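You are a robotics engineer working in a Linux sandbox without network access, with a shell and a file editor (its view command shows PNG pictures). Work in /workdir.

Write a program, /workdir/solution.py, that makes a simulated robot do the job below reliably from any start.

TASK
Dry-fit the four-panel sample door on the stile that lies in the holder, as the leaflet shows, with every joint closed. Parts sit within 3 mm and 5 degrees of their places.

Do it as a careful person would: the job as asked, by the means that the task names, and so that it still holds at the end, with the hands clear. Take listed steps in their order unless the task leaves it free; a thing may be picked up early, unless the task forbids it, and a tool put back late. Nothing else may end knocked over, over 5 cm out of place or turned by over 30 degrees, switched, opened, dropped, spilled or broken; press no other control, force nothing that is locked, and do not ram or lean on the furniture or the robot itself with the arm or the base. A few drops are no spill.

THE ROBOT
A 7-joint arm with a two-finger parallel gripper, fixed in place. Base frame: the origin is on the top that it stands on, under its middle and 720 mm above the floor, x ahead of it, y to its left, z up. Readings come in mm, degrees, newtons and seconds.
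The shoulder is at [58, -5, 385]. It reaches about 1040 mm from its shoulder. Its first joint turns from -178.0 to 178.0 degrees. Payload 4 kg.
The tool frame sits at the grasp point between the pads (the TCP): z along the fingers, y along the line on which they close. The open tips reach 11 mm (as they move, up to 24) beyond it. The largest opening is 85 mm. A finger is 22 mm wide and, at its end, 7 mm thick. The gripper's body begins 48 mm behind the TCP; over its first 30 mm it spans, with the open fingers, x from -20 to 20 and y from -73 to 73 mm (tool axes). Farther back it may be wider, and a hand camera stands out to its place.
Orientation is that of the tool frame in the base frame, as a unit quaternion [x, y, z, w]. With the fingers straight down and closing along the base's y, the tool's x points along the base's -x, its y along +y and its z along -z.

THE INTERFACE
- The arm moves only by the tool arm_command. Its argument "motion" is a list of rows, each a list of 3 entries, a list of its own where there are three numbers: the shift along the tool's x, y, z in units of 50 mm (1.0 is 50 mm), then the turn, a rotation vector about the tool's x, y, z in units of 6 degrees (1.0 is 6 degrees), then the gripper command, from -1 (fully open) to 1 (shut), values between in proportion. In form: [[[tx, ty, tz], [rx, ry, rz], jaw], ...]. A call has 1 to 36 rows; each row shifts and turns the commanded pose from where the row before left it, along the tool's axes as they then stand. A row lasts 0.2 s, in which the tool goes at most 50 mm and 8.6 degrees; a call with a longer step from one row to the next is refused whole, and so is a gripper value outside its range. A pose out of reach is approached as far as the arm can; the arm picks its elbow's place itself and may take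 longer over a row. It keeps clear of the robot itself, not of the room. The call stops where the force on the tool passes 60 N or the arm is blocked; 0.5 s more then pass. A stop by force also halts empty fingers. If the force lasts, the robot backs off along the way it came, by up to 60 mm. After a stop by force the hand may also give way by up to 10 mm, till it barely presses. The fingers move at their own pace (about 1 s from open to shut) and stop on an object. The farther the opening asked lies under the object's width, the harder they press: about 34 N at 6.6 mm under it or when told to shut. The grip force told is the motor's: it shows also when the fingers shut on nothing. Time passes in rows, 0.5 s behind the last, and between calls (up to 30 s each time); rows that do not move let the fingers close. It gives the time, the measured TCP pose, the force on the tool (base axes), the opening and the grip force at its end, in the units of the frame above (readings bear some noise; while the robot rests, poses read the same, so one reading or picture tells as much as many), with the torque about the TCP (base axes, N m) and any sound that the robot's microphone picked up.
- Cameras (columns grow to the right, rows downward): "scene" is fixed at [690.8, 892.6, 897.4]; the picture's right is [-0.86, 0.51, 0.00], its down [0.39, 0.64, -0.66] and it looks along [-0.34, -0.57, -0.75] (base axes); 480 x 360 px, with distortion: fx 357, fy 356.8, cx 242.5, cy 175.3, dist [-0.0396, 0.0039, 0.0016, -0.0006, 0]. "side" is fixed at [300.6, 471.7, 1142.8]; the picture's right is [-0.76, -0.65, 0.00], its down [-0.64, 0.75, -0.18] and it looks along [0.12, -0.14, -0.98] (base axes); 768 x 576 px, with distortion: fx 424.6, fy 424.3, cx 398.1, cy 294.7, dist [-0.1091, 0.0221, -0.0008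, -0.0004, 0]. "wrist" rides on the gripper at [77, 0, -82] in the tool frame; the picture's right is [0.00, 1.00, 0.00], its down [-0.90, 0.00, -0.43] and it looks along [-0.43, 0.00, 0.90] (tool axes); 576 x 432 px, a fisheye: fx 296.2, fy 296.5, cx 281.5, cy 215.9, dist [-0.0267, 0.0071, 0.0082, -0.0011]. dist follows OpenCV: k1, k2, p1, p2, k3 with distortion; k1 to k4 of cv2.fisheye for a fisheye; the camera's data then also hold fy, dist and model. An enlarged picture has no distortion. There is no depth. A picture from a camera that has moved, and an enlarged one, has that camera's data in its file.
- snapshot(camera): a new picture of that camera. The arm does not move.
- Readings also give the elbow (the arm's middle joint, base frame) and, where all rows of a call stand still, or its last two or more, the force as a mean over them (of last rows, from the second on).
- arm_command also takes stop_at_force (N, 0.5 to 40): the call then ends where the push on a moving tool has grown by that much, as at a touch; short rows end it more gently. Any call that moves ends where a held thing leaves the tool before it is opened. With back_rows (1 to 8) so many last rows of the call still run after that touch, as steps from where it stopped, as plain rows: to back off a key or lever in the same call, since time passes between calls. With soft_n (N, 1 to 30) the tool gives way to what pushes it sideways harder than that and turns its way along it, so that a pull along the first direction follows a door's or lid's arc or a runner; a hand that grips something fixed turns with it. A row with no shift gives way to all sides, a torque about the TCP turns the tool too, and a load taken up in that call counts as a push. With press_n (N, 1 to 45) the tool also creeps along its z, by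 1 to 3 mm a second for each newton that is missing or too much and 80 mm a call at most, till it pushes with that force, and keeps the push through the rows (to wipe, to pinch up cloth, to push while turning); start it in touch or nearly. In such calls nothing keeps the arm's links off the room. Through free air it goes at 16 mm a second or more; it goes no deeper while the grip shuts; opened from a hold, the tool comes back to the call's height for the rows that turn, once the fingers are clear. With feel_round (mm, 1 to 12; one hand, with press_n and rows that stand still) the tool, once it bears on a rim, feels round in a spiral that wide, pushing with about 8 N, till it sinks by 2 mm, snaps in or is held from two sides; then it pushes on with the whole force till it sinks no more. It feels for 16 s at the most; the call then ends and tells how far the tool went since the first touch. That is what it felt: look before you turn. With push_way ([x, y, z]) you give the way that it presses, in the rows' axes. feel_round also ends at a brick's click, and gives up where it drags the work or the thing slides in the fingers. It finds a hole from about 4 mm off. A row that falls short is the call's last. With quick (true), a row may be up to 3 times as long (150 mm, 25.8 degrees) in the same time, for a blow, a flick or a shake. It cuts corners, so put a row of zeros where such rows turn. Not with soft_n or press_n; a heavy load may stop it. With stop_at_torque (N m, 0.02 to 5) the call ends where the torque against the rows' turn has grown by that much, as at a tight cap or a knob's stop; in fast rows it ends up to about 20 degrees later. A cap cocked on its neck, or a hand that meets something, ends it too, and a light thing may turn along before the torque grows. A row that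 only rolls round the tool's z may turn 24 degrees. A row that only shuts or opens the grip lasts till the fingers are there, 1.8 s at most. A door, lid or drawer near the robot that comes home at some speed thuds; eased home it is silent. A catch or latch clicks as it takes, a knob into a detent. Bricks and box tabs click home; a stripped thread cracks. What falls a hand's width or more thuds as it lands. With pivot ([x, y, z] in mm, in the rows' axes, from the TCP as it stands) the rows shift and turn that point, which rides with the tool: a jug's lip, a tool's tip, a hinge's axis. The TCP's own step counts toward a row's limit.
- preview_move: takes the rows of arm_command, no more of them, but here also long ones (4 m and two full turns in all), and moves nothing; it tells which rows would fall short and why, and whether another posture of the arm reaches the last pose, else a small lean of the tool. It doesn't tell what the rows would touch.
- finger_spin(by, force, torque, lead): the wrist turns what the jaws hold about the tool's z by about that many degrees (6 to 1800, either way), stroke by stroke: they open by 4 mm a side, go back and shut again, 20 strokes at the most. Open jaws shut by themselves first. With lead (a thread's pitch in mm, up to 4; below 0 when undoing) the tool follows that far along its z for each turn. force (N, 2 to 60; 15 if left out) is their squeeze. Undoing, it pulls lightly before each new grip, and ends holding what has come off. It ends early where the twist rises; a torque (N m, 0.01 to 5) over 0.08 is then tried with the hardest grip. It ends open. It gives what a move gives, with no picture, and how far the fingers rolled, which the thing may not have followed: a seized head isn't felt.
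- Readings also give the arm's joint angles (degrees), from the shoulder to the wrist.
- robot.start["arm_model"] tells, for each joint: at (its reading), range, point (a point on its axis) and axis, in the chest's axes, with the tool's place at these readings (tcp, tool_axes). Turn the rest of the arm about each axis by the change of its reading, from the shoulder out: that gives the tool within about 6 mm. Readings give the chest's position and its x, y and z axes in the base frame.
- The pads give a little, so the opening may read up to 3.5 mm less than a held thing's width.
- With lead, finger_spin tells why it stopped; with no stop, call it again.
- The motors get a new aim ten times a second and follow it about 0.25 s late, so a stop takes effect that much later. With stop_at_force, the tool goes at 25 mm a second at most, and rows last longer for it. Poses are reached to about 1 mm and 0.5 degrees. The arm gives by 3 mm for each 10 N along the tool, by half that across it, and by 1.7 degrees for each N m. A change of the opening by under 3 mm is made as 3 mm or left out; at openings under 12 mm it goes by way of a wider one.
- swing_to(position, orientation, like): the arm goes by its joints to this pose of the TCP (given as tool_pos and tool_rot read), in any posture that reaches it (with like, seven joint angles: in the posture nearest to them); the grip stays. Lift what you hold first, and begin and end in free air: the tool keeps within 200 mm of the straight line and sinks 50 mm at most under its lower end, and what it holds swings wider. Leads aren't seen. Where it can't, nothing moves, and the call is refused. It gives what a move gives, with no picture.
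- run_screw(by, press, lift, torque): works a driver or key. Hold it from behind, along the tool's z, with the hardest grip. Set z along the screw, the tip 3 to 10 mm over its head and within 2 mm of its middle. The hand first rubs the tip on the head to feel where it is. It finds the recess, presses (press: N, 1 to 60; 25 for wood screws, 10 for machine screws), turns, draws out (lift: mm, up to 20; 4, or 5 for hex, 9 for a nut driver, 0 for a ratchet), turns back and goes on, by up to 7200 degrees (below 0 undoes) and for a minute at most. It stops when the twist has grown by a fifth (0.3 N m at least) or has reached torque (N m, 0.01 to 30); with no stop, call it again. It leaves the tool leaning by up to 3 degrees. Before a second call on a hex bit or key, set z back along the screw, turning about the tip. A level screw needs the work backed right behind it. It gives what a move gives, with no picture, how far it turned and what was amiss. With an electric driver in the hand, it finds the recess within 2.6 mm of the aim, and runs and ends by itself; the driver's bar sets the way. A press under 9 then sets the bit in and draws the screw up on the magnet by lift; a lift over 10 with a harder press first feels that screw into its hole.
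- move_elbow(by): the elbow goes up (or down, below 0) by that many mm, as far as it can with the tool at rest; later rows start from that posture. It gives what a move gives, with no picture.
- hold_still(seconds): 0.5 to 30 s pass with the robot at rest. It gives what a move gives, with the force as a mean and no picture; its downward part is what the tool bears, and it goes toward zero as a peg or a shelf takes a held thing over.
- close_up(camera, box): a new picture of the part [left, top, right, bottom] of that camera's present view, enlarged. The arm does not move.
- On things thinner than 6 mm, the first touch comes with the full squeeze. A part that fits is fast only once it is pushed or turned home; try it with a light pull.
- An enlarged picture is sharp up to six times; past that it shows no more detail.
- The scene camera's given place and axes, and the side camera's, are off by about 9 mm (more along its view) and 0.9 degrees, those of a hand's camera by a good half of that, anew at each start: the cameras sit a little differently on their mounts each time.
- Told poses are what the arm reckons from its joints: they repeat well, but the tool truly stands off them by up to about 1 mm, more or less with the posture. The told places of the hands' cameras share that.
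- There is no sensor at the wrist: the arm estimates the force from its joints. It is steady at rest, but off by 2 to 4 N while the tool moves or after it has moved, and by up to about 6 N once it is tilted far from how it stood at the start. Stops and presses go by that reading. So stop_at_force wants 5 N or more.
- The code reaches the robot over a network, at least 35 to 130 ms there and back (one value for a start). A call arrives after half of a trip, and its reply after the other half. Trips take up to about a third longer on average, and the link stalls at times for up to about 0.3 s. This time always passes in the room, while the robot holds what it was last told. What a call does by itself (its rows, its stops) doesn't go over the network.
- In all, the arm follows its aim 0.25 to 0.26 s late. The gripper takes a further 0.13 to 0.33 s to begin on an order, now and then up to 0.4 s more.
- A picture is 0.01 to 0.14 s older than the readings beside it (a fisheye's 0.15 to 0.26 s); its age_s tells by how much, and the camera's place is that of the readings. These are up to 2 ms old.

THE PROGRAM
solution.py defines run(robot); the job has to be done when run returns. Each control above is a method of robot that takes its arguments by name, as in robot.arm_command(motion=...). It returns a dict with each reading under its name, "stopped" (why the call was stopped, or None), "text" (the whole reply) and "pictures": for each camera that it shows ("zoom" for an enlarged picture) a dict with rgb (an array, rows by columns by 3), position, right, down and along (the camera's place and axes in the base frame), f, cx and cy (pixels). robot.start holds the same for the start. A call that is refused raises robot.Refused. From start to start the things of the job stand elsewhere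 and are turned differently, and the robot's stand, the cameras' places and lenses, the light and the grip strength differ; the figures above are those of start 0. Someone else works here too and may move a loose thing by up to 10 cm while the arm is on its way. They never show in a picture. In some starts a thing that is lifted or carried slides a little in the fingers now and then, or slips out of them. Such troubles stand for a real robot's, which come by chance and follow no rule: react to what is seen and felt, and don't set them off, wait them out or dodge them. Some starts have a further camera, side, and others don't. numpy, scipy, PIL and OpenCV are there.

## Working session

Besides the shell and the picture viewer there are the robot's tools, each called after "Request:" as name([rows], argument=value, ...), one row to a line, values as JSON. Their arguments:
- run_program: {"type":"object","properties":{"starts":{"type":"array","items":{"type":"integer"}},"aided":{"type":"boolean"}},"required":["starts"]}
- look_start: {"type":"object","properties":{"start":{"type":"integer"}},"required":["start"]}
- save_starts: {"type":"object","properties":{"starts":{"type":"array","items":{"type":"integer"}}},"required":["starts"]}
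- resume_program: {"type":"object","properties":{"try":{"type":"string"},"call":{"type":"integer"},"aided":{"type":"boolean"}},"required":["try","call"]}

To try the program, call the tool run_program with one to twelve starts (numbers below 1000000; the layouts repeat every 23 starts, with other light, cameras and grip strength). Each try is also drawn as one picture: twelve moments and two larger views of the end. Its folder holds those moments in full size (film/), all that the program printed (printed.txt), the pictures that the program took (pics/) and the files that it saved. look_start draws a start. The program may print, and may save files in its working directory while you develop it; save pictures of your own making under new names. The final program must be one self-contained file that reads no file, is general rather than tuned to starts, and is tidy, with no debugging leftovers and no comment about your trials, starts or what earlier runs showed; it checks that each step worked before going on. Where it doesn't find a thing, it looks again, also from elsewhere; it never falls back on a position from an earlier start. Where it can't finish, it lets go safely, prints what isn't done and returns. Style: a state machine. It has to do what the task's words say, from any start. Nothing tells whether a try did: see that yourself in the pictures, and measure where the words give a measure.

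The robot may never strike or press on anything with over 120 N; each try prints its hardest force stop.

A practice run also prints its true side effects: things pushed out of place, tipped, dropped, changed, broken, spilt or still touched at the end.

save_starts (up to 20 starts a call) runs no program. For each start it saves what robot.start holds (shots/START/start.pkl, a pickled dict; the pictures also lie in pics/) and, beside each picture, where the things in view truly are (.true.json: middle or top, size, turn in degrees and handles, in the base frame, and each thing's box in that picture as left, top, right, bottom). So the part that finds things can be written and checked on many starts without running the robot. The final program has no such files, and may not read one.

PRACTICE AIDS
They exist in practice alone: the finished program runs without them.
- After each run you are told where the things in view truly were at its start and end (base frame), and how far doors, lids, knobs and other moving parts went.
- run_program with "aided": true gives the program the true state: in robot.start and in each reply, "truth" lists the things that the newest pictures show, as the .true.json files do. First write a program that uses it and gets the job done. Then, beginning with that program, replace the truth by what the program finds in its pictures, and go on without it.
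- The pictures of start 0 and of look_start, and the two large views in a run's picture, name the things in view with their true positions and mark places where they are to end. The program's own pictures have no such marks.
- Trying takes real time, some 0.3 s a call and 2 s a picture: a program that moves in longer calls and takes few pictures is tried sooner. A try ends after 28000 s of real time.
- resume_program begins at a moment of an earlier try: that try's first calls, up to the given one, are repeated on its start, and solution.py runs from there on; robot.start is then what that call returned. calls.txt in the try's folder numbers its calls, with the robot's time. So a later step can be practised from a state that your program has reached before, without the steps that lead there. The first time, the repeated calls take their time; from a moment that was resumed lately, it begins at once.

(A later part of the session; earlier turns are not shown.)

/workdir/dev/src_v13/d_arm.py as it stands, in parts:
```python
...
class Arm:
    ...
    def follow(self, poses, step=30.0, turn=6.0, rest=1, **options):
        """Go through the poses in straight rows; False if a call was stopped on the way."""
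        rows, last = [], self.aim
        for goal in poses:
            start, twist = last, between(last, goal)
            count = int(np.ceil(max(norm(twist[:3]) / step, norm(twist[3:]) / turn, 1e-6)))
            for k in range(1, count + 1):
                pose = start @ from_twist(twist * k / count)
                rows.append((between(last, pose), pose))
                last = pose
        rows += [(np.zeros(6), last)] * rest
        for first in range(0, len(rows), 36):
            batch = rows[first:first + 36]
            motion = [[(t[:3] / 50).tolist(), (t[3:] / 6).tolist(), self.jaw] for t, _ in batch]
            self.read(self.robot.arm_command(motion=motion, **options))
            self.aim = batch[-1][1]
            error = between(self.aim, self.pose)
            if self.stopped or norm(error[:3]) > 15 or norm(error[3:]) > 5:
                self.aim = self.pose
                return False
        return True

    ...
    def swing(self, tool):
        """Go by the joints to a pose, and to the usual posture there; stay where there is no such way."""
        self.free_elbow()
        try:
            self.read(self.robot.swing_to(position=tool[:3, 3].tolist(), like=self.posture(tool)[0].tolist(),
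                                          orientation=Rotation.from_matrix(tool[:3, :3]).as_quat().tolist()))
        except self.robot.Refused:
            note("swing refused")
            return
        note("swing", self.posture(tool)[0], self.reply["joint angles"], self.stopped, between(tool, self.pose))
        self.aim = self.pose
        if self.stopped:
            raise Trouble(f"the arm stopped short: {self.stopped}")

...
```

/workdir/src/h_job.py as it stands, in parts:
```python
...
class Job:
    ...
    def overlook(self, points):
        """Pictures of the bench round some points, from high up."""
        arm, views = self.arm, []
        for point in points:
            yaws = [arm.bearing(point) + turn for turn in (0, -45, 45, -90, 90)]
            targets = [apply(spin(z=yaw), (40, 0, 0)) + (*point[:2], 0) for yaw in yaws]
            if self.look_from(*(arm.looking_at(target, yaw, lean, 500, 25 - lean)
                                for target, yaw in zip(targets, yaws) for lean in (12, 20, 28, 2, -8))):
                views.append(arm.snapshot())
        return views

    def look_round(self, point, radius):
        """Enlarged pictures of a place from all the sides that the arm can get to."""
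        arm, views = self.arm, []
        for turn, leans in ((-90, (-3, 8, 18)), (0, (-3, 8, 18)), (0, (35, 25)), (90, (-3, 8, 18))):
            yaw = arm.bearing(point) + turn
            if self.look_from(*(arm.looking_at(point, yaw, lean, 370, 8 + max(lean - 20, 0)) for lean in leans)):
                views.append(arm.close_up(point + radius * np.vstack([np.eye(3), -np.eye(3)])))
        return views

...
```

```bash
cd /workdir && grep -m1 "^\[('" runs/072_start199/log.txt | cut -c1-900; grep -n '^place\|^slots\|^found\|^hunt\|^== FIND\|^== CALI\|^mount' runs/072_start199/log.txt | sed 's/np.float64//g; s/array//g; s/  */ /g' | cut -c1-200 | head -20; n=$(grep -n '^== APPROACH.*stile' runs/072_start104/log.txt | head -1 | cut -d: -f1); tail -n +$n runs/072_start104/log.txt | grep -v 'steer\|^swing\|^leg' | head -84 | sed 's/  */ /g; s/\(\.[0-9]\)[0-9]*/\1/g; s/^\(== [^[]*\).*/\1/; s/seen.*score/score/' | cut -c1-130; python3 dev/t100.py 072_start199 >/dev/null
```

```text
[('narrow rail (step 2)', [267.3, -84.9, 101.4, -0.3, 0.2, 83.3]), ('lock rail (step 2)', [366.7, -94.9, 102.0, -0.1, -0.1, 83.9]), ('wide rail (step 2)', [166.4, -73.9, 100.5, -0.1, 0.1, 84.2]), ('short panel (step 3)', [269.7, 651.3, 46.3, -0.2, -0.4, 92.0]), ('long panel (step 3)', [210.5, 649.3, 46.5, -0.1, -0.7, 91.9]), ('short muntin (step 4)', [424.7, 359.4, 13.4, 0.1, 0.1, 81.5]), ('long muntin (step 4)', [424.6, 194.9, 18.3, 0.0, 0.0, 98.8]), ('short panel (step 5)', None), ('long panel (step 5)', None), ('top stile (step 6)', [353.9, 301.5, 26.2, -0.0, -0.1, 91.2])]
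1:== FIND_DOOR 0.0 [45.2, 35.8, -8.2, 81.9, 5.4, 62.6, 125.7]
10:== FIND_DOOR 24.0 [91.0, 48.1, 5.4, 42.2, -28.1, 74.3, 59.1]
29:== CALIBRATE 73.0 [58.3, 9.3, -4.3, 97.9, 0.5, 60.6, -0.6]
50:mount [ 3.27 2.54 -1.02 -0.17 -0.02 0. ] door [264.82 270.86 32.02 0.01 0. 90.13] 6
57:mount [ 3.3 2.55 -0.91 -0.17 -0.03 0. ] door [264.82 270.86 32.02 0.02 -0. 90.13] 6
71:place [(0.88, ([0.88, 0.89]), 1393), (0.83, ([0.88, 0.57]), 1145), (0.81, ([0.9 , 0.47]), 1058)]
72:slots [[0.63, 0.87, 0.7], [0.87, 0.62, 0.71], [0.7, 0.44, 0.86]]
73:place [(0.74, ([0.85, 0.73]), 3165), (0.75, ([0.85, 0.73]), 3165), (0.74, ([0.85, 0.72]), 3166)]
74:slots [[0.67, 0.4, 0.76, 0.48], [0.41, 0.64, 0.42, 0.88], [0.67, 0.4, 0.76, 0.48], [0.41, 0.64, 0.42, 0.88]]
75:place [(0.98, ([0.67, 1. ]), 1405), (0.86, ([0.24, 0.89]), 1380)]
76:place [(0.97, ([0.78, 0.98]), 1008), (0.75, ([0.6 , 0.77]), 1084), (0.8, ([0.55, 0.82]), 1065)]
77:place [(0.97, ([0.93, 0.97]), 744), (0.97, ([0.93, 0.97]), 746)]
85:hunt long panel (step 5) [331. 655. 52. 125. 129. -3.] #14
88:found [331.2 652.2 46.7 0.7 0.1 91.9] 0.8109430317289642 [0.96 0.79 0.83 0.68 0.84 0.78] #15
92:hunt short panel (step 5) [397. 659. 40. 20. -1. -86.] #16
95:found [ 391.1 654.4 45.2 -124.9 -129.1 -0.2] 0.8798175082461642 [0.96 0.87 0.91 0.8 0.93 0.84] #17
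406:place [(0.97, ([0.95, 0.99]), 1141), (0.97, ([0.96, 0.99]), 1141), (0.97, ([0.96, 0.99]), 1141), (0.83, ([0.93, 0.46]), 910)]
407:place [(0.83, ([0.87, 0.82]), 3187), (0.82, ([0.87, 0.82]), 3196), (0.82, ([0.87, 0.81]), 3199), (0.82, ([0.87, 0.82]), 3196)]
408:slots [[0.52, 0.58, 0.75, 0.57], [0.48, 0.42, 0.37, 0.87]]
409:place [(0.97, ([0.72, 1. ]), 931), (0.98, ([0.86, 1. ]), 943), (0.8, ([0.39, 0.84]), 932), (0.65, ([0.31, 0.68]), 895)]
== APPROACH top stile (step 6) 790.7 
plan 8.7 [ 6. -0. 16. -0. -165. -0.] 1 26.0 open 42.0 aside 0 short 0 seat [265. 221. 212. 0. -0. 90.] tilts 15.0 14.9
 fit [ 0.0 -0.5 -1.5 0.0 0.0 -0.1] sup [1. 1. 1. 1. 1. 1.] score 1.0 #166
groove 17.7
== GRASP top stile (step 6) 809.3 
 fit [-0. 0.2 -0.4 -0.0 -0.0 -0.0] sup [1. 1. 1. 1. 1. 1.] score 1.0 #167
opening 26.0 force [0.4 0.2 0.0] off [-0.1 -0.2 -0.0 0.0 -0.1 -0.1]
 fit [ 0.0 0.6 -0.2 -0.0 -0.2 0.0] sup [1. 1. 1. 1. 1. 1.] score 1.0 #168
 in hand [-0.1 0.9 -0.2 -0. -0.0 -0.1]
== CARRY top stile (step 6) 831.1 
== ALIGN top stile (step 6) 834.5 
 fit [-0.0 -0.4 0.4 0.0 0.0 -0.0] sup [1. 1. 1. 1. 1. 1.] score 1.0 #169
 in hand [-0.2 0.4 0.1 0.0 -0.0 -0.1]
 fit [ 1.1 0.1 -1.4 -0.0 0.0 -0.0] sup [0.6 0.9 0.9 0.9 0.6 0.9] score 0.7 #170
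 fit [ 3.2 0.0 -0.9 0.0 0.0 0.0] sup [0.9 0.9 1. 0.9 0.9 0.9] score 0.9 #171
 fit [-0.0 -0.0 0.8 0. 0.1 0.0] sup [1. 1. 1. 1. 1. 1.] score 1.0 #172
 fit [-0.1 -0.5 0.1 -1.2 -0.0 -0.1 ] sup [0.9 0.9 0.9 0.9 0.9 0.9] score 0.9 #173
 in hand [-0.3 -0.0 1.1 -1.2 0.0 -0.1]
== ENTER top stile (step 6) 847.8 
 fit [ 0.0 0.1 -0.0 -0.0 -0.5 0.2] sup [1. 1. 1. 1. 1. 1.] score 1.0 #174
 fit [-2.1 0.2 -0.2 0.8 0.1 -0.0] sup [1. 0.9 0.9 0.9 0.9 0.9] score 0.9 #175
 in hand [-2.4 0.3 0.8 -0.4 -0.3 0.0]
 higher end 0.4 [-1.7 0.7 20.9 0.8 -1. 0.2]
BLOCKED at [-1.7 0.7 20.9 0.8 -1. 0.2] 24.3 [ 0.1 -0.6 0.2]
== BACK_OFF top stile (step 6) 860.4 
== ALIGN top stile (step 6) 863.2 
 fit [ 0.0 0.0 -1.0 -0. -0.1 -0.1 ] sup [1. 1. 1. 1. 1. 1.] score 1.0 #176
 in hand [-2.4 0.3 -0.2 -0.4 -0.5 -0.0]
 fit [ 0.8 0.2 -1.1 0.0 0.0 -0.0] sup [0.8 0.8 0.8 0.8 0.8 0.8] score 0.8 #177
 fit [ 3.2 0.1 -0.9 0.0 0.0 -0.0] sup [0.9 0.9 0.9 0.9 0.9 0.9] score 0.9 #178
 fit [ 0.0 -0.1 2.2 0.0 -0.2 0.1] sup [1. 1. 1. 1. 1. 1.] score 1.0 #179
 fit [ 0.8 -0.1 -0.8 -0.3 0.5 -0.0] sup [0.9 0.9 0.9 0.9 0.9 0.9] score 0.9 #180
 in hand [-1.6 0.0 1.2 -0.7 -0.2 0.0]
== ENTER top stile (step 6) 880.2 
BLOCKED at [-0.8 -0.0 24.6 -0.1 0.0 -0.3] 24.3 [ 0.8 -1.8 7.7]
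== BACK_OFF top stile (step 6) 890.4 
== ALIGN top stile (step 6) 892.4 
 fit [ 0.0 0.2 -1.4 -0.0 -0.1 0.1 ] sup [1. 1. 1. 1. 1. 1.] score 1.0 #181
 in hand [-1.5 0.2 -0.2 -0.7 -0.4 0.1]
 fit [ 1.0 0.0 -1.5 0.0 0.0 0.0] sup [0.7 0.8 0.8 0.8 0.7 0.9] score 0.8 #182
 fit [ 3.1 0.1 -0.8 0.1 0.0 -0. ] sup [0.9 0.9 0.9 0.9 0.9 0.9] score 0.9 #183
 fit [ 0.3 -0.2 4.3 0.0 -1.5 -0.3 ] sup [0.9 0.9 0.9 0.9 0.9 0.9] score 0.9 #184
 fit [ 0.5 -0.2 -2.3 -1.1 1.6 0.1 ] sup [0.9 0.9 0.9 0.9 0.9 0.9] score 0.9 #185
 in hand [-0.7 -0.2 1.8 -1.8 -0.4 -0.0]
== ENTER top stile (step 6) 915.6 
 fit [ 0.1 0.2 -0.0 -0.0 -0.8 0.0] sup [1. 1. 1. 1. 1. 1.] score 1.0 #186
 fit [-1.8 0.4 -0.5 1.3 0.3 0.0] sup [1. 0.9 0.9 0.9 0.9 0.9] score 0.9 #187
 in hand [-2.4 0.4 1.1 -0.5 -0.9 0.0]
 higher end 0.4 [-1.5 0.8 20.5 0.9 -1.1 0.2]
BLOCKED at [-1.5 0.8 20.5 0.9 -1.1 0.2] 24.3 [ 1.0 -0.7 -0.4]
== BACK_OFF top stile (step 6) 923.2 
== ALIGN top stile (step 6) 926.1 
 fit [ 0.0 -0.0 -1.6 0. -0.2 0.0] sup [1. 1. 1. 1. 1. 1.] score 1.0 #188
 in hand [-2.3 0.3 -0.4 -0.5 -1.2 0.1]
 fit [ 1.1 0.0 -1.4 0.0 -0.0 -0.0] sup [0.5 0.8 0.8 0.8 0.5 0.8] score 0.6 #189
 fit [ 3.2 0.1 -0.9 0.1 0.0 -0.0] sup [0.9 0.8 0.9 0.8 0.9 0.9] score 0.8 #190
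 fit [ 0.2 -0.3 4.8 0.0 -1.3 -0.0] sup [0.9 0.9 0.9 0.9 1. 1. ] score 0.9 #191
 fit [ 1.1 -0.1 -1.7 -0.6 1.6 0.0] sup [0.9 0.9 0.9 0.9 0.9 0.9] score 0.9 #192
 in hand [-1. -0.0 2.7 -1.2 -0.9 0.1]
== ENTER top stile (step 6) 939.5 
 fit [ 0.1 0.4 -1.6 -0.0 -0.8 0.0] sup [1. 1. 1. 1. 1. 1.] score 1.0 #193
 fit [-1.5 0.2 -0.3 0.7 0.1 -0. ] sup [1. 1. 1. 1. 0.9 0.9] score 0.9 #194
 in hand [-2.3 0.5 0.6 -0.5 -1.6 0.1]
 higher end -0.0 [-2.3 0.6 19.9 0.6 -1.1 0.0]
BLOCKED at [-2.3 0.6 19.9 0.6 -1.1 0.0] 24.3 [ 0.7 -0.6 1. ]
== BACK_OFF top stile (step 6) 947.1 
== ALIGN top stile (step 6) 950.0 
 fit [ 0.0 -0.1 -1.2 0. -0.0 -0.0] sup [1. 1. 1. 1. 1. 1.] score 1.0 #195
 in hand [-2.3 0.4 -0.5 -0.5 -1.6 0.1]
 fit [ 1.3 0.1 -1.7 0.0 0.0 -0.0] sup [0.3 0.8 0.8 0.8 0.4 0.9] score 0.6 #196
 fit [ 3.2 0.1 -0.9 0.0 0.0 -0.0] sup [0.9 0.9 0.9 0.9 0.9 0.9] score 0.9 #197
 fit [ 0.0 -0.2 3.0 0.0 -0.1 0.0] sup [1. 1. 1. 1. 1. 1.] score 1.0 #198
 fit [ 1.2 -0.4 -0.4 -1.1 0.3 -0.0] sup [0.9 0.9 0.9 0.9 0.9 0.9] score 0.9 #199
 in hand [-1.1 -0.1 2.0 -1.6 -1.5 0.1 ]
== ENTER top stile (step 6) 963.4 
BLOCKED at [-0.6 0.4 25.6 -0.3 0.1 -0.2] 24.3 [-0.0 -2.0 9.7]
== BACK_OFF top stile (step 6) 969.8 
== ALIGN top stile (step 6) 971.8 
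 fit [ 0.0 0.1 -2.6 -0.0 -0.3 0.0] sup [1. 1. 1. 1. 1. 1.] score 1.0 #200
 in hand [-1.0 -0.1 -0.5 -1.6 -1.8 0.1]
 fit [ 1.5 0.1 -1.7 0.0 -0.0 0.0] sup [0.5 0.7 0.7 0.7 0.5 0.7] score 0.7 #201
 fit [ 3.2 0.1 -0.9 0.1 0.0 -0.0] sup [0.9 0.9 1. 0.9 0.9 0.9] score 0.9 #202
 fit [-0.0 0.0 1.9 -0. 0.1 -0.0] sup [1. 1. 1. 1. 1. 1.] score 1.0 #203
 fit [-1.0 0.0 -0.3 0.1 0.1 -0.0] sup [0.9 0.9 0.9 0.9 0.9 0.9] score 0.9 #204
```

View /tmp/a.png

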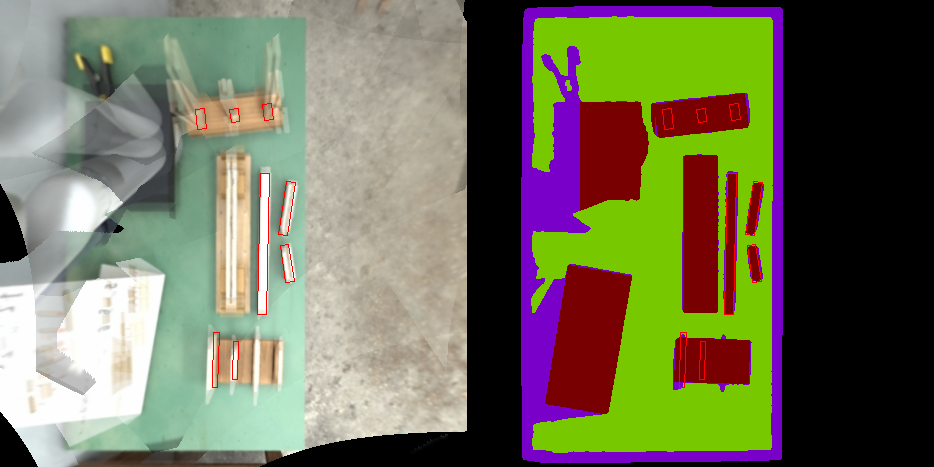

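```bash
cd /workdir && python3 dev/final.py && python3 -m pyflakes solution.py; cp solution.py dev/final_v6.py; cp -r src dev/src_v14; diff dev/final_v5.py solution.py
```

```text
2441 lines; long: []
604c604,605
<         self.bench, self.bare = self.find_bench()
---
>         self.top, self.bare = self.find_bench()
>         self.bench = cv2.dilate(self.top, np.ones((21, 21))) > 0       # the top with a margin round it
624c625
<         bench = np.zeros_like(bare)
---
>         top = np.zeros_like(bare)
626,627c627,628
<             cv2.fillConvexPoly(bench, cv2.convexHull(cv2.findNonZero(large.astype(np.uint8))), 1)
<         return cv2.dilate(bench, np.ones((21, 21))) > 0, bare > 0
---
>             cv2.fillConvexPoly(top, cv2.convexHull(cv2.findNonZero(large.astype(np.uint8))), 1)
>         return top, bare > 0
667c668,672
<         """Whether the bench shows round most of a place, and not within it."""
---
>         """Whether a place lies on the bench top, and that shows round most of it but not within it."""
>         def share(cells, margin):
>             columns, rows = np.clip(self.cells(apply(pose, rim * (shape.high + margin))), 0, len(cells) - 1).T
>             return cells[rows, columns].mean()
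> 
669,673c674
<         shares = []
<         for points in (rim * (shape.high + 9), rim * (shape.high - 7)):
<             columns, rows = np.clip(self.cells(apply(pose, points)), 0, len(self.bare) - 1).T
<             shares.append(self.bare[rows, columns].mean())
<         return shares[0] > 0.4 and shares[1] < 0.3
---
>         return share(self.top, -7) > 0.7 and share(self.bare, 9) > 0.4 and share(self.bare, -7) < 0.3
861a863
>     """Where a picture has the colour of the bench top; in warm light, less green is asked for."""
863c865,867
<     return (green > 1.12 * red + 2) & (green > 0.98 * blue)
---
>     greenness = (green > 0.98 * blue) * (green - 2) / np.maximum(red, 1)
>     typical = np.median(np.append(greenness[greenness > 1.12], 1.3))
>     return greenness > min(1.12, 0.91 * typical)
1433c1437,1438
<                 pose = self.along_door(pose) if part.last is None else part.likeliest(pose)
---
>                 seen_nearby = part.last is not None and norm((part.last - pose)[:2, 3]) < STILE_LENGTH * 0.7
>                 pose = part.likeliest(pose) if seen_nearby else self.along_door(pose)
1926,1927c1931
<         fit = Fit(views, shape, guess, spread, self.bench.near(apply(guess, pivot), *without), pivot)
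<         return fit
---
>         return Fit(views, shape, guess, spread, self.bench.near(apply(guess, pivot), *without), pivot)
python3.13: No module named pyflakes
```

Request:
run_program(starts=[208,209,210,211,212,213,214,215,216,217,218,219], aided=false)

```text
start 208: the program ran to its end; ended at 908 s after 513 calls; force stops 0; side effects: none; picture: runs/073_start208/film.png
truly, at the start (base frame, mm): door stile middle [369.0, 289.0, 20.0], turned 91.0 degrees; wide door rail middle [181.0, -120.0, 104.0], turned 118.0 degrees; lock rail middle [357.0, -25.0, 104.0], turned 118.0 degrees; narrow door rail middle [269.0, -72.0, 104.0], turned 118.0 degrees; short raised panel middle [363.0, 677.0, 47.0], turned 113.0 degrees; short raised panel middle [253.0, 629.0, 47.0], turned 113.0 degrees; short muntin middle [423.0, 445.0, 15.0], turned 96.0 degrees; long raised panel middle [308.0, 653.0, 47.0], turned 113.0 degrees; long raised panel middle [198.0, 606.0, 47.0], turned 113.0 degrees; long muntin middle [431.0, 228.0, 15.0], turned 89.0 degrees; door stile middle [265.0, 270.0, 32.0], turned 90.0 degrees; leaflet middle [-27.0, 541.0, 133.0], turned 93.0 degrees
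truly, at the end (base frame, mm): door stile middle [265.0, 270.0, 212.0], turned 90.0 degrees; wide door rail middle [265.0, 100.0, 122.0], turned 90.0 degrees; lock rail middle [265.0, 255.0, 122.0], turned 90.0 degrees; narrow door rail middle [265.0, 450.0, 122.0], turned 90.0 degrees; short raised panel middle [265.0, 179.0, 164.0], turned -90.0 degrees; short raised panel middle [265.0, 179.0, 79.0], turned -90.0 degrees; short muntin middle [265.0, 180.0, 122.0], turned 90.0 degrees; long raised panel middle [265.0, 354.0, 164.0], turned -90.0 degrees; long raised panel middle [265.0, 355.0, 79.0], turned 90.0 degrees; long muntin middle [265.0, 355.0, 122.0], turned 90.0 degrees; door stile middle [265.0, 270.0, 32.0], turned 90.0 degrees
The door is fitted, with every joint closed.

start 209: the program ran to its end; ended at 902 s after 503 calls; force stops 0; side effects: none; picture: runs/073_start209/film.png
truly, at the start (base frame, mm): door stile middle [365.0, -145.0, 20.0], turned 47.0 degrees; wide door rail middle [-55.0, -218.0, 104.0], turned 53.0 degrees; lock rail middle [105.0, -338.0, 104.0], turned 53.0 degrees; narrow door rail middle [25.0, -278.0, 104.0], turned 53.0 degrees; short raised panel middle [684.0, 148.0, 47.0], turned 61.0 degrees; short raised panel middle [579.0, 207.0, 47.0], turned 61.0 degrees; short muntin middle [537.0, -75.0, 15.0], turned 43.0 degrees; long raised panel middle [631.0, 178.0, 47.0], turned 61.0 degrees; long raised panel middle [526.0, 236.0, 47.0], turned 61.0 degrees; long muntin middle [341.0, -262.0, 15.0], turned 49.0 degrees; door stile middle [308.0, -67.0, 32.0], turned 45.0 degrees
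truly, at the end (base frame, mm): door stile middle [309.0, -67.0, 212.0], turned 45.0 degrees; wide door rail middle [188.0, -188.0, 122.0], turned 45.0 degrees; lock rail middle [298.0, -78.0, 122.0], turned 45.0 degrees; narrow door rail middle [436.0, 60.0, 122.0], turned 45.0 degrees; short raised panel middle [245.0, -131.0, 79.0], turned -135.0 degrees; short raised panel middle [245.0, -130.0, 164.0], turned 45.0 degrees; short muntin middle [244.0, -131.0, 122.0], turned 45.0 degrees; long raised panel middle [369.0, -7.0, 164.0], turned 45.0 degrees; long raised panel middle [368.0, -7.0, 79.0], turned 45.0 degrees; long muntin middle [368.0, -7.0, 122.0], turned -135.0 degrees; door stile middle [308.0, -67.0, 32.0], turned 45.0 degrees
The door is fitted, with every joint closed.

start 210: the program ran to its end; ended at 1107 s after 597 calls; force stops 0; side effects: none; picture: runs/073_start210/film.png
truly, at the start (base frame, mm): door stile middle [349.0, 273.0, 20.0], turned 91.0 degrees; wide door rail middle [186.0, -90.0, 104.0], turned 84.0 degrees; lock rail middle [385.0, -110.0, 104.0], turned 84.0 degrees; narrow door rail middle [285.0, -100.0, 104.0], turned 84.0 degrees; short raised panel middle [372.0, 652.0, 47.0], turned 104.0 degrees; short raised panel middle [255.0, 623.0, 47.0], turned 104.0 degrees; short muntin middle [413.0, 388.0, 15.0], turned 92.0 degrees; long raised panel middle [313.0, 638.0, 47.0], turned 104.0 degrees; long raised panel middle [197.0, 608.0, 47.0], turned 104.0 degrees; long muntin middle [422.0, 146.0, 15.0], turned 89.0 degrees; door stile middle [265.0, 270.0, 32.0], turned 90.0 degrees; leaflet middle [11.0, 597.0, 133.0], turned 81.0 degrees; panel stand middle [284.0, 630.0,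 10.0], turned 104.0 degrees
truly, at the end (base frame, mm): door stile middle [265.0, 270.0, 212.0], turned 90.0 degrees; wide door rail middle [266.0, 100.0, 122.0], turned 90.0 degrees; lock rail middle [265.0, 255.0, 122.0], turned 90.0 degrees; narrow door rail middle [265.0, 450.0, 122.0], turned 90.0 degrees; short raised panel middle [265.0, 179.0, 79.0], turned -90.0 degrees; short raised panel middle [266.0, 180.0, 164.0], turned -90.0 degrees; short muntin middle [266.0, 180.0, 122.0], turned 90.0 degrees; long raised panel middle [265.0, 354.0, 164.0], turned -90.0 degrees; long raised panel middle [265.0, 356.0, 79.0], turned -90.0 degrees; long muntin middle [265.0, 355.0, 122.0], turned 90.0 degrees; door stile middle [265.0, 270.0, 32.0], turned 90.0 degrees
The door is fitted, with every joint closed.

start 211: the program ran to its end; ended at 914 s after 539 calls; force stops 0; side effects: none; picture: runs/073_start211/film.png
truly, at the start (base frame, mm): door stile middle [367.0, 257.0, 20.0], turned 88.0 degrees; wide door rail middle [178.0, -50.0, 104.0], turned 68.0 degrees; lock rail middle [364.0, -125.0, 104.0], turned 68.0 degrees; narrow door rail middle [271.0, -88.0, 104.0], turned 68.0 degrees; short raised panel middle [355.0, 624.0, 47.0], turned 82.0 degrees; short raised panel middle [237.0, 641.0, 47.0], turned 82.0 degrees; short muntin middle [448.0, 425.0, 15.0], turned 88.0 degrees; long raised panel middle [296.0, 633.0, 47.0], turned 82.0 degrees; long raised panel middle [177.0, 650.0, 47.0], turned 82.0 degrees; long muntin middle [438.0, 151.0, 15.0], turned 87.0 degrees; door stile middle [265.0, 270.0, 32.0], turned 90.0 degrees; leaflet middle [-18.0, 617.0, 133.0], turned 80.0 degrees; panel stand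 middle [266.0, 637.0, 10.0], turned 82.0 degrees
truly, at the end (base frame, mm): door stile middle [265.0, 271.0, 212.0], turned 90.0 degrees; wide door rail middle [265.0, 101.0, 122.0], turned 90.0 degrees; lock rail middle [265.0, 256.0, 122.0], turned 90.0 degrees; narrow door rail middle [265.0, 451.0, 122.0], turned 90.0 degrees; short raised panel middle [265.0, 181.0, 164.0], turned -90.0 degrees; short raised panel middle [265.0, 180.0, 79.0], turned -90.0 degrees; short muntin middle [265.0, 181.0, 122.0], turned 90.0 degrees; long raised panel middle [265.0, 356.0, 164.0], turned 90.0 degrees; long raised panel middle [265.0, 356.0, 79.0], turned -90.0 degrees; long muntin middle [265.0, 356.0, 122.0], turned 90.0 degrees; door stile middle [265.0, 270.0, 32.0], turned 90.0 degrees
The door is fitted, with every joint closed.

start 212: the program ran to its end; ended at 904 s after 512 calls; force stops 0; side effects: none; picture: runs/073_start212/film.png
truly, at the start (base frame, mm): door stile middle [370.0, -136.0, 20.0], turned 44.0 degrees; wide door rail middle [-38.0, -240.0, 104.0], turned 63.0 degrees; lock rail middle [141.0, -330.0, 104.0], turned 63.0 degrees; narrow door rail middle [52.0, -285.0, 104.0], turned 63.0 degrees; short raised panel middle [611.0, 60.0, 47.0], turned 14.0 degrees; short raised panel middle [582.0, 177.0, 47.0], turned 14.0 degrees; short muntin middle [485.0, -108.0, 15.0], turned 38.0 degrees; long raised panel middle [596.0, 118.0, 47.0], turned 14.0 degrees; long raised panel middle [567.0, 235.0, 47.0], turned 14.0 degrees; long muntin middle [357.0, -239.0, 15.0], turned 34.0 degrees; door stile middle [308.0, -67.0, 32.0], turned 45.0 degrees; rail block middle [52.0, -285.0, 17.0], turned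 63.0 degrees
truly, at the end (base frame, mm): door stile middle [308.0, -67.0, 212.0], turned 45.0 degrees; wide door rail middle [188.0, -187.0, 122.0], turned 45.0 degrees; lock rail middle [297.0, -77.0, 122.0], turned 45.0 degrees; narrow door rail middle [435.0, 61.0, 122.0], turned 45.0 degrees; short raised panel middle [245.0, -130.0, 79.0], turned -135.0 degrees; short raised panel middle [245.0, -131.0, 164.0], turned 45.0 degrees; short muntin middle [245.0, -130.0, 122.0], turned 45.0 degrees; long raised panel middle [368.0, -6.0, 79.0], turned -135.0 degrees; long raised panel middle [368.0, -7.0, 164.0], turned 45.0 degrees; long muntin middle [368.0, -7.0, 122.0], turned 45.0 degrees; door stile middle [308.0, -67.0, 32.0], turned 45.0 degrees
The door is fitted, with every joint closed.

start 213: the program ran to its end; ended at 971 s after 512 calls; force stops 0; side effects: none; picture: runs/073_start213/film.png
truly, at the start (base frame, mm): door stile middle [365.0, 259.0, 20.0], turned 92.0 degrees; wide door rail middle [204.0, -123.0, 104.0], turned 111.0 degrees; lock rail middle [390.0, -50.0, 104.0], turned 111.0 degrees; narrow door rail middle [297.0, -87.0, 104.0], turned 111.0 degrees; short raised panel middle [332.0, 587.0, 47.0], turned 82.0 degrees; short raised panel middle [213.0, 604.0, 47.0], turned 82.0 degrees; short muntin middle [429.0, 444.0, 15.0], turned 80.0 degrees; long raised panel middle [272.0, 595.0, 47.0], turned 82.0 degrees; long raised panel middle [153.0, 613.0, 47.0], turned 82.0 degrees; long muntin middle [425.0, 206.0, 15.0], turned 84.0 degrees; door stile middle [265.0, 270.0, 32.0], turned 90.0 degrees; leaflet middle [-41.0, 554.0, 133.0], turned 95.0 degrees; panel stand middle [243.0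, 600.0, 10.0], turned 82.0 degrees
truly, at the end (base frame, mm): door stile middle [265.0, 271.0, 212.0], turned 90.0 degrees; wide door rail middle [266.0, 100.0, 122.0], turned 90.0 degrees; lock rail middle [265.0, 255.0, 122.0], turned 90.0 degrees; narrow door rail middle [265.0, 450.0, 122.0], turned 90.0 degrees; short raised panel middle [266.0, 181.0, 164.0], turned -90.0 degrees; short raised panel middle [265.0, 181.0, 79.0], turned -90.0 degrees; short muntin middle [265.0, 180.0, 122.0], turned 90.0 degrees; long raised panel middle [265.0, 355.0, 164.0], turned 90.0 degrees; long raised panel middle [265.0, 356.0, 79.0], turned -90.0 degrees; long muntin middle [265.0, 356.0, 122.0], turned 90.0 degrees; door stile middle [265.0, 270.0, 32.0], turned 90.0 degrees
The door is fitted, with every joint closed.

start 214: the program ran to its end; ended at 951 s after 536 calls; force stops 0; side effects: none; picture: runs/073_start214/film.png
truly, at the start (base frame, mm): door stile middle [388.0, -142.0, 20.0], turned 45.0 degrees; wide door rail middle [-54.0, -225.0, 104.0], turned 59.0 degrees; lock rail middle [117.0, -330.0, 104.0], turned 59.0 degrees; narrow door rail middle [31.0, -278.0, 104.0], turned 59.0 degrees; short raised panel middle [624.0, 156.0, 47.0], turned 68.0 degrees; short raised panel middle [513.0, 202.0, 47.0], turned 68.0 degrees; short muntin middle [530.0, -84.0, 15.0], turned 35.0 degrees; long raised panel middle [569.0, 179.0, 47.0], turned 68.0 degrees; long raised panel middle [458.0, 224.0, 47.0], turned 68.0 degrees; long muntin middle [369.0, -231.0, 15.0], turned 47.0 degrees; door stile middle [308.0, -67.0, 32.0], turned 45.0 degrees; panel stand middle [541.0, 190.0, 10.0], turned 68.0 degrees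; leaflet middle [295.0, 386.0, 133.0], turned 38.0 degrees
truly, at the end (base frame, mm): door stile middle [308.0, -67.0, 212.0], turned 45.0 degrees; wide door rail middle [188.0, -187.0, 122.0], turned 45.0 degrees; lock rail middle [297.0, -78.0, 122.0], turned 45.0 degrees; narrow door rail middle [435.0, 60.0, 122.0], turned 45.0 degrees; short raised panel middle [244.0, -131.0, 164.0], turned 45.0 degrees; short raised panel middle [245.0, -131.0, 79.0], turned 45.0 degrees; short muntin middle [244.0, -131.0, 122.0], turned 45.0 degrees; long raised panel middle [368.0, -8.0, 164.0], turned 45.0 degrees; long raised panel middle [368.0, -7.0, 79.0], turned 45.0 degrees; long muntin middle [368.0, -7.0, 122.0], turned -135.0 degrees; door stile middle [308.0, -67.0, 32.0], turned 45.0 degrees
The door is fitted, with every joint closed.

start 215: the program ran to its end; ended at 949 s after 533 calls; force stops 0; side effects: none; picture: runs/073_start215/film.png
truly, at the start (base frame, mm): door stile middle [357.0, 260.0, 20.0], turned 89.0 degrees; wide door rail middle [189.0, -48.0, 104.0], turned 91.0 degrees; lock rail middle [389.0, -45.0, 104.0], turned 91.0 degrees; narrow door rail middle [289.0, -46.0, 104.0], turned 91.0 degrees; short raised panel middle [346.0, 654.0, 47.0], turned 87.0 degrees; short raised panel middle [226.0, 661.0, 47.0], turned 87.0 degrees; short muntin middle [429.0, 420.0, 15.0], turned 74.0 degrees; long raised panel middle [286.0, 658.0, 47.0], turned 87.0 degrees; long raised panel middle [166.0, 665.0, 47.0], turned 87.0 degrees; long muntin middle [430.0, 237.0, 15.0], turned 93.0 degrees; door stile middle [265.0, 270.0, 32.0], turned 90.0 degrees; leaflet middle [17.0, 509.0, 133.0], turned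 89.0 degrees; panel stand middle [256.0, 659.0, 10.0], turned 87.0 degrees
truly, at the end (base frame, mm): door stile middle [265.0, 271.0, 212.0], turned 90.0 degrees; wide door rail middle [265.0, 100.0, 122.0], turned 90.0 degrees; lock rail middle [265.0, 255.0, 122.0], turned 90.0 degrees; narrow door rail middle [265.0, 450.0, 122.0], turned 90.0 degrees; short raised panel middle [265.0, 180.0, 164.0], turned -90.0 degrees; short raised panel middle [265.0, 181.0, 79.0], turned -90.0 degrees; short muntin middle [265.0, 181.0, 122.0], turned 90.0 degrees; long raised panel middle [265.0, 356.0, 164.0], turned -90.0 degrees; long raised panel middle [265.0, 355.0, 79.0], turned -90.0 degrees; long muntin middle [265.0, 356.0, 122.0], turned 90.0 degrees; door stile middle [265.0, 270.0, 32.0], turned 90.0 degrees
The door is fitted, with every joint closed.

start 216: the program ran to its end; ended at 1729 s after 825 calls; force stops 0; side effects: pd stile2 on the floor; picture: runs/073_start216/film.png
truly, at the start (base frame, mm): door stile middle [363.0, 268.0, 20.0], turned 94.0 degrees; wide door rail middle [171.0, -198.0, 104.0], turned 117.0 degrees; lock rail middle [350.0, -107.0, 104.0], turned 117.0 degrees; narrow door rail middle [261.0, -153.0, 104.0], turned 117.0 degrees; short raised panel middle [394.0, 585.0, 47.0], turned 78.0 degrees; short raised panel middle [277.0, 611.0, 47.0], turned 78.0 degrees; short muntin middle [427.0, 344.0, 15.0], turned 92.0 degrees; long raised panel middle [335.0, 598.0, 47.0], turned 78.0 degrees; long raised panel middle [218.0, 623.0, 47.0], turned 78.0 degrees; long muntin middle [424.0, 153.0, 15.0], turned 86.0 degrees; door stile middle [265.0, 220.0, 32.0], turned 90.0 degrees
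truly, at the end (base frame, mm): door stile middle [966.0, -89.0, -707.0], turned 92.0 degrees; wide door rail middle [265.0, 50.0, 122.0], turned 90.0 degrees; lock rail middle [265.0, 206.0, 122.0], turned 90.0 degrees; narrow door rail middle [265.0, 400.0, 122.0], turned 90.0 degrees; short raised panel middle [265.0, 131.0, 79.0], turned -90.0 degrees; short raised panel middle [265.0, 131.0, 164.0], turned -90.0 degrees; short muntin middle [265.0, 131.0, 122.0], turned 90.0 degrees; long raised panel middle [265.0, 305.0, 79.0], turned -90.0 degrees; long raised panel middle [265.0, 305.0, 164.0], turned 90.0 degrees; long muntin middle [265.0, 306.0, 122.0], turned 90.0 degrees; door stile middle [265.0, 220.0, 32.0], turned 90.0 degrees
CARRY: the arm stopped short: stopped in row 11: the held thing left the tool; the commanded pose is now the measured one
Not done, still to fit: top stile (step 6).

start 217: the program ran to its end; ended at 1234 s after 618 calls; force stops 0; side effects: none; picture: runs/073_start217/film.png
truly, at the start (base frame, mm): door stile middle [366.0, 314.0, 20.0], turned 88.0 degrees; wide door rail middle [205.0, -72.0, 104.0], turned 75.0 degrees; lock rail middle [398.0, -123.0, 104.0], turned 75.0 degrees; narrow door rail middle [302.0, -98.0, 104.0], turned 75.0 degrees; short raised panel middle [361.0, 657.0, 47.0], turned 86.0 degrees; short raised panel middle [242.0, 666.0, 47.0], turned 86.0 degrees; short muntin middle [431.0, 382.0, 15.0], turned 91.0 degrees; long raised panel middle [302.0, 661.0, 47.0], turned 86.0 degrees; long raised panel middle [182.0, 670.0, 47.0], turned 86.0 degrees; long muntin middle [428.0, 137.0, 15.0], turned 98.0 degrees; door stile middle [265.0, 270.0, 32.0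], turned 90.0 degrees; panel stand middle [272.0, 663.0, 10.0], turned 86.0 degrees
truly, at the end (base frame, mm): door stile middle [266.0, 270.0, 212.0], turned 90.0 degrees; wide door rail middle [266.0, 100.0, 122.0], turned 90.0 degrees; lock rail middle [265.0, 255.0, 122.0], turned 90.0 degrees; narrow door rail middle [266.0, 450.0, 122.0], turned 90.0 degrees; short raised panel middle [265.0, 180.0, 164.0], turned -90.0 degrees; short raised panel middle [265.0, 179.0, 79.0], turned -90.0 degrees; short muntin middle [265.0, 180.0, 122.0], turned 90.0 degrees; long raised panel middle [266.0, 355.0, 164.0], turned -90.0 degrees; long raised panel middle [265.0, 355.0, 79.0], turned -90.0 degrees; long muntin middle [266.0, 355.0, 122.0], turned 90.0 degrees; door stile middle [265.0, 270.0, 32.0], turned 90.0 degrees
CARRY: the arm stopped short: stopped in row 10: the held thing left the tool; the commanded pose is now the measured one
The door is fitted, with every joint closed.

start 218: the program ran to its end; ended at 919 s after 517 calls; force stops 0; side effects: none; picture: runs/073_start218/film.png
truly, at the start (base frame, mm): door stile middle [372.0, 302.0, 20.0], turned 91.0 degrees; wide door rail middle [167.0, -107.0, 104.0], turned 103.0 degrees; lock rail middle [362.0, -60.0, 104.0], turned 103.0 degrees; narrow door rail middle [265.0, -83.0, 104.0], turned 103.0 degrees; short raised panel middle [410.0, 648.0, 47.0], turned 92.0 degrees; short raised panel middle [290.0, 644.0, 47.0], turned 92.0 degrees; short muntin middle [421.0, 382.0, 15.0], turned 91.0 degrees; long raised panel middle [350.0, 646.0, 47.0], turned 92.0 degrees; long raised panel middle [230.0, 642.0, 47.0], turned 92.0 degrees; long muntin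 middle [438.0, 186.0, 15.0], turned 87.0 degrees; door stile middle [265.0, 270.0, 32.0], turned 90.0 degrees; panel stand middle [320.0, 645.0, 10.0], turned 92.0 degrees
truly, at the end (base frame, mm): door stile middle [265.0, 270.0, 212.0], turned 90.0 degrees; wide door rail middle [265.0, 100.0, 122.0], turned 90.0 degrees; lock rail middle [265.0, 255.0, 122.0], turned 90.0 degrees; narrow door rail middle [265.0, 450.0, 122.0], turned 90.0 degrees; short raised panel middle [266.0, 180.0, 164.0], turned -90.0 degrees; short raised panel middle [265.0, 180.0, 79.0], turned -90.0 degrees; short muntin middle [265.0, 180.0, 122.0], turned 90.0 degrees; long raised panel middle [265.0, 354.0, 164.0], turned -90.0 degrees; long raised panel middle [265.0, 354.0, 79.0], turned -90.0 degrees; long muntin middle [265.0, 355.0, 122.0], turned 90.0 degrees; door stile middle [265.0, 270.0, 32.0], turned 90.0 degrees
The door is fitted, with every joint closed.

start 219: the program ran to its end; ended at 931 s after 510 calls; force stops 0; side effects: none; picture: runs/073_start219/film.png
truly, at the start (base frame, mm): door stile middle [360.0, 143.0, 20.0], turned 87.0 degrees; wide door rail middle [152.0, -158.0, 104.0], turned 95.0 degrees; lock rail middle [351.0, -142.0, 104.0], turned 95.0 degrees; narrow door rail middle [252.0, -150.0, 104.0], turned 95.0 degrees; short raised panel middle [359.0, 631.0, 47.0], turned 107.0 degrees; short raised panel middle [244.0, 595.0, 47.0], turned 107.0 degrees; short muntin middle [434.0, 364.0, 15.0], turned 82.0 degrees; long raised panel middle [302.0, 613.0, 47.0], turned 107.0 degrees; long raised panel middle [187.0, 577.0, 47.0], turned 107.0 degrees; long muntin middle [441.0, 165.0, 15.0], turned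 92.0 degrees; door stile middle [265.0, 220.0, 32.0], turned 90.0 degrees
truly, at the end (base frame, mm): door stile middle [266.0, 220.0, 212.0], turned 90.0 degrees; wide door rail middle [266.0, 50.0, 122.0], turned 90.0 degrees; lock rail middle [266.0, 205.0, 122.0], turned 90.0 degrees; narrow door rail middle [266.0, 400.0, 122.0], turned 90.0 degrees; short raised panel middle [265.0, 130.0, 79.0], turned -90.0 degrees; short raised panel middle [266.0, 130.0, 164.0], turned -90.0 degrees; short muntin middle [266.0, 130.0, 122.0], turned 90.0 degrees; long raised panel middle [265.0, 305.0, 79.0], turned -90.0 degrees; long raised panel middle [266.0, 305.0, 164.0], turned -90.0 degrees; long muntin middle [265.0, 306.0, 122.0], turned 90.0 degrees; door stile middle [265.0, 220.0, 32.0], turned 90.0 degrees
The door is fitted, with every joint closed.
```

View /workdir/runs/073_start216/film.png

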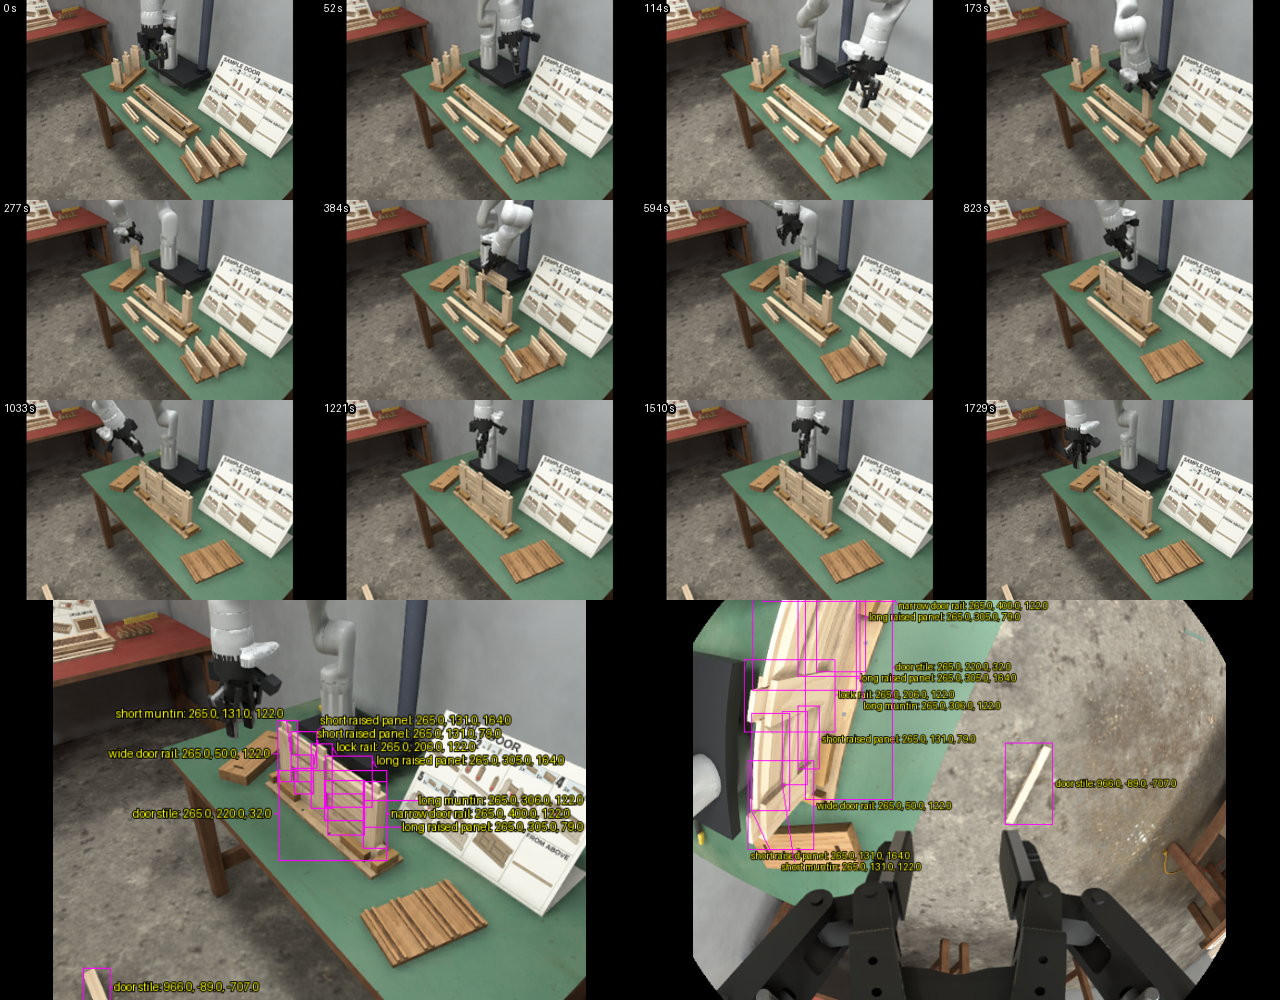

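```bash
cd /workdir && cat dev/mont.py | head -30; awk '{print $1,$2,$4}' runs/073_start216/calls.txt | sed -n '430,520p' | tr '\n' ';' | sed 's/arm_command/a/g; s/close_up/C/g; s/snapshot/S/g; s/swing_to/W/g'
```

```text
import sys
from PIL import Image, ImageDraw
cols=int(sys.argv[1]); fs=sys.argv[2:]
ims=[Image.open(f) for f in fs]
w=max(m.width for m in ims);h=max(m.height for m in ims)
W=Image.new('RGB',(w*cols,h*((len(ims)+cols-1)//cols)))
for i,m in enumerate(ims):
    W.paste(m,((i%cols)*w,(i//cols)*h)); ImageDraw.Draw(W).text(((i%cols)*w+3,(i//cols)*h+3),fs[i].split('/')[-1],fill=(255,255,0))
W.save('/tmp/a.png')
430 763.4 a;431 765.4 a;432 765.4 C;433 767.8 a;434 772.8 a;435 772.8 C;436 773.0 C;437 773.1 C;438 773.3 C;439 773.4 C;440 775.2 a;441 776.3 a;442 777.5 a;443 778.6 a;444 780.6 a;445 781.8 a;446 782.9 a;447 784.0 a;448 785.2 a;449 786.3 a;450 787.5 a;451 788.6 a;452 791.8 a;453 791.8 C;454 792.0 C;455 792.1 C;456 792.3 C;457 792.4 C;458 794.3 a;459 795.5 a;460 796.6 a;461 797.8 a;462 799.9 a;463 801.0 a;464 802.1 a;465 803.3 a;466 804.4 a;467 805.5 a;468 805.6 C;469 805.7 C;470 808.0 a;471 810.3 a;472 811.1 a;473 812.8 a;474 814.7 a;475 816.1 a;476 822.7 W;477 824.0 a;478 824.1 C;479 824.1 C;480 826.0 a;481 840.9 W;482 842.3 a;483 842.3 C;484 843.6 a;485 855.5 a;486 855.5 C;487 858.7 a;488 860.7 a;489 860.7 C;490 863.1 a;491 865.6 a;492 867.7 hold_still;493 869.8 a;494 871.4 a;495 872.5 a;496 873.4 a;497 877.2 W;498 878.5 a;499 878.6 S;500 879.5 a;501 882.1 W;502 883.5 a;503 883.5 S;504 884.5 a;505 891.5 W;506 892.8 a;507 892.9 S;508 895.0 a;509 895.1 S;510 897.4 a;511 898.3 move_elbow;512 898.3 S;513 904.8 a;514 909.1 W;515 910.4 a;516 910.5 C;517 911.4 a;518 916.0 W;519 917.4 a;520 917.4 C;
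```

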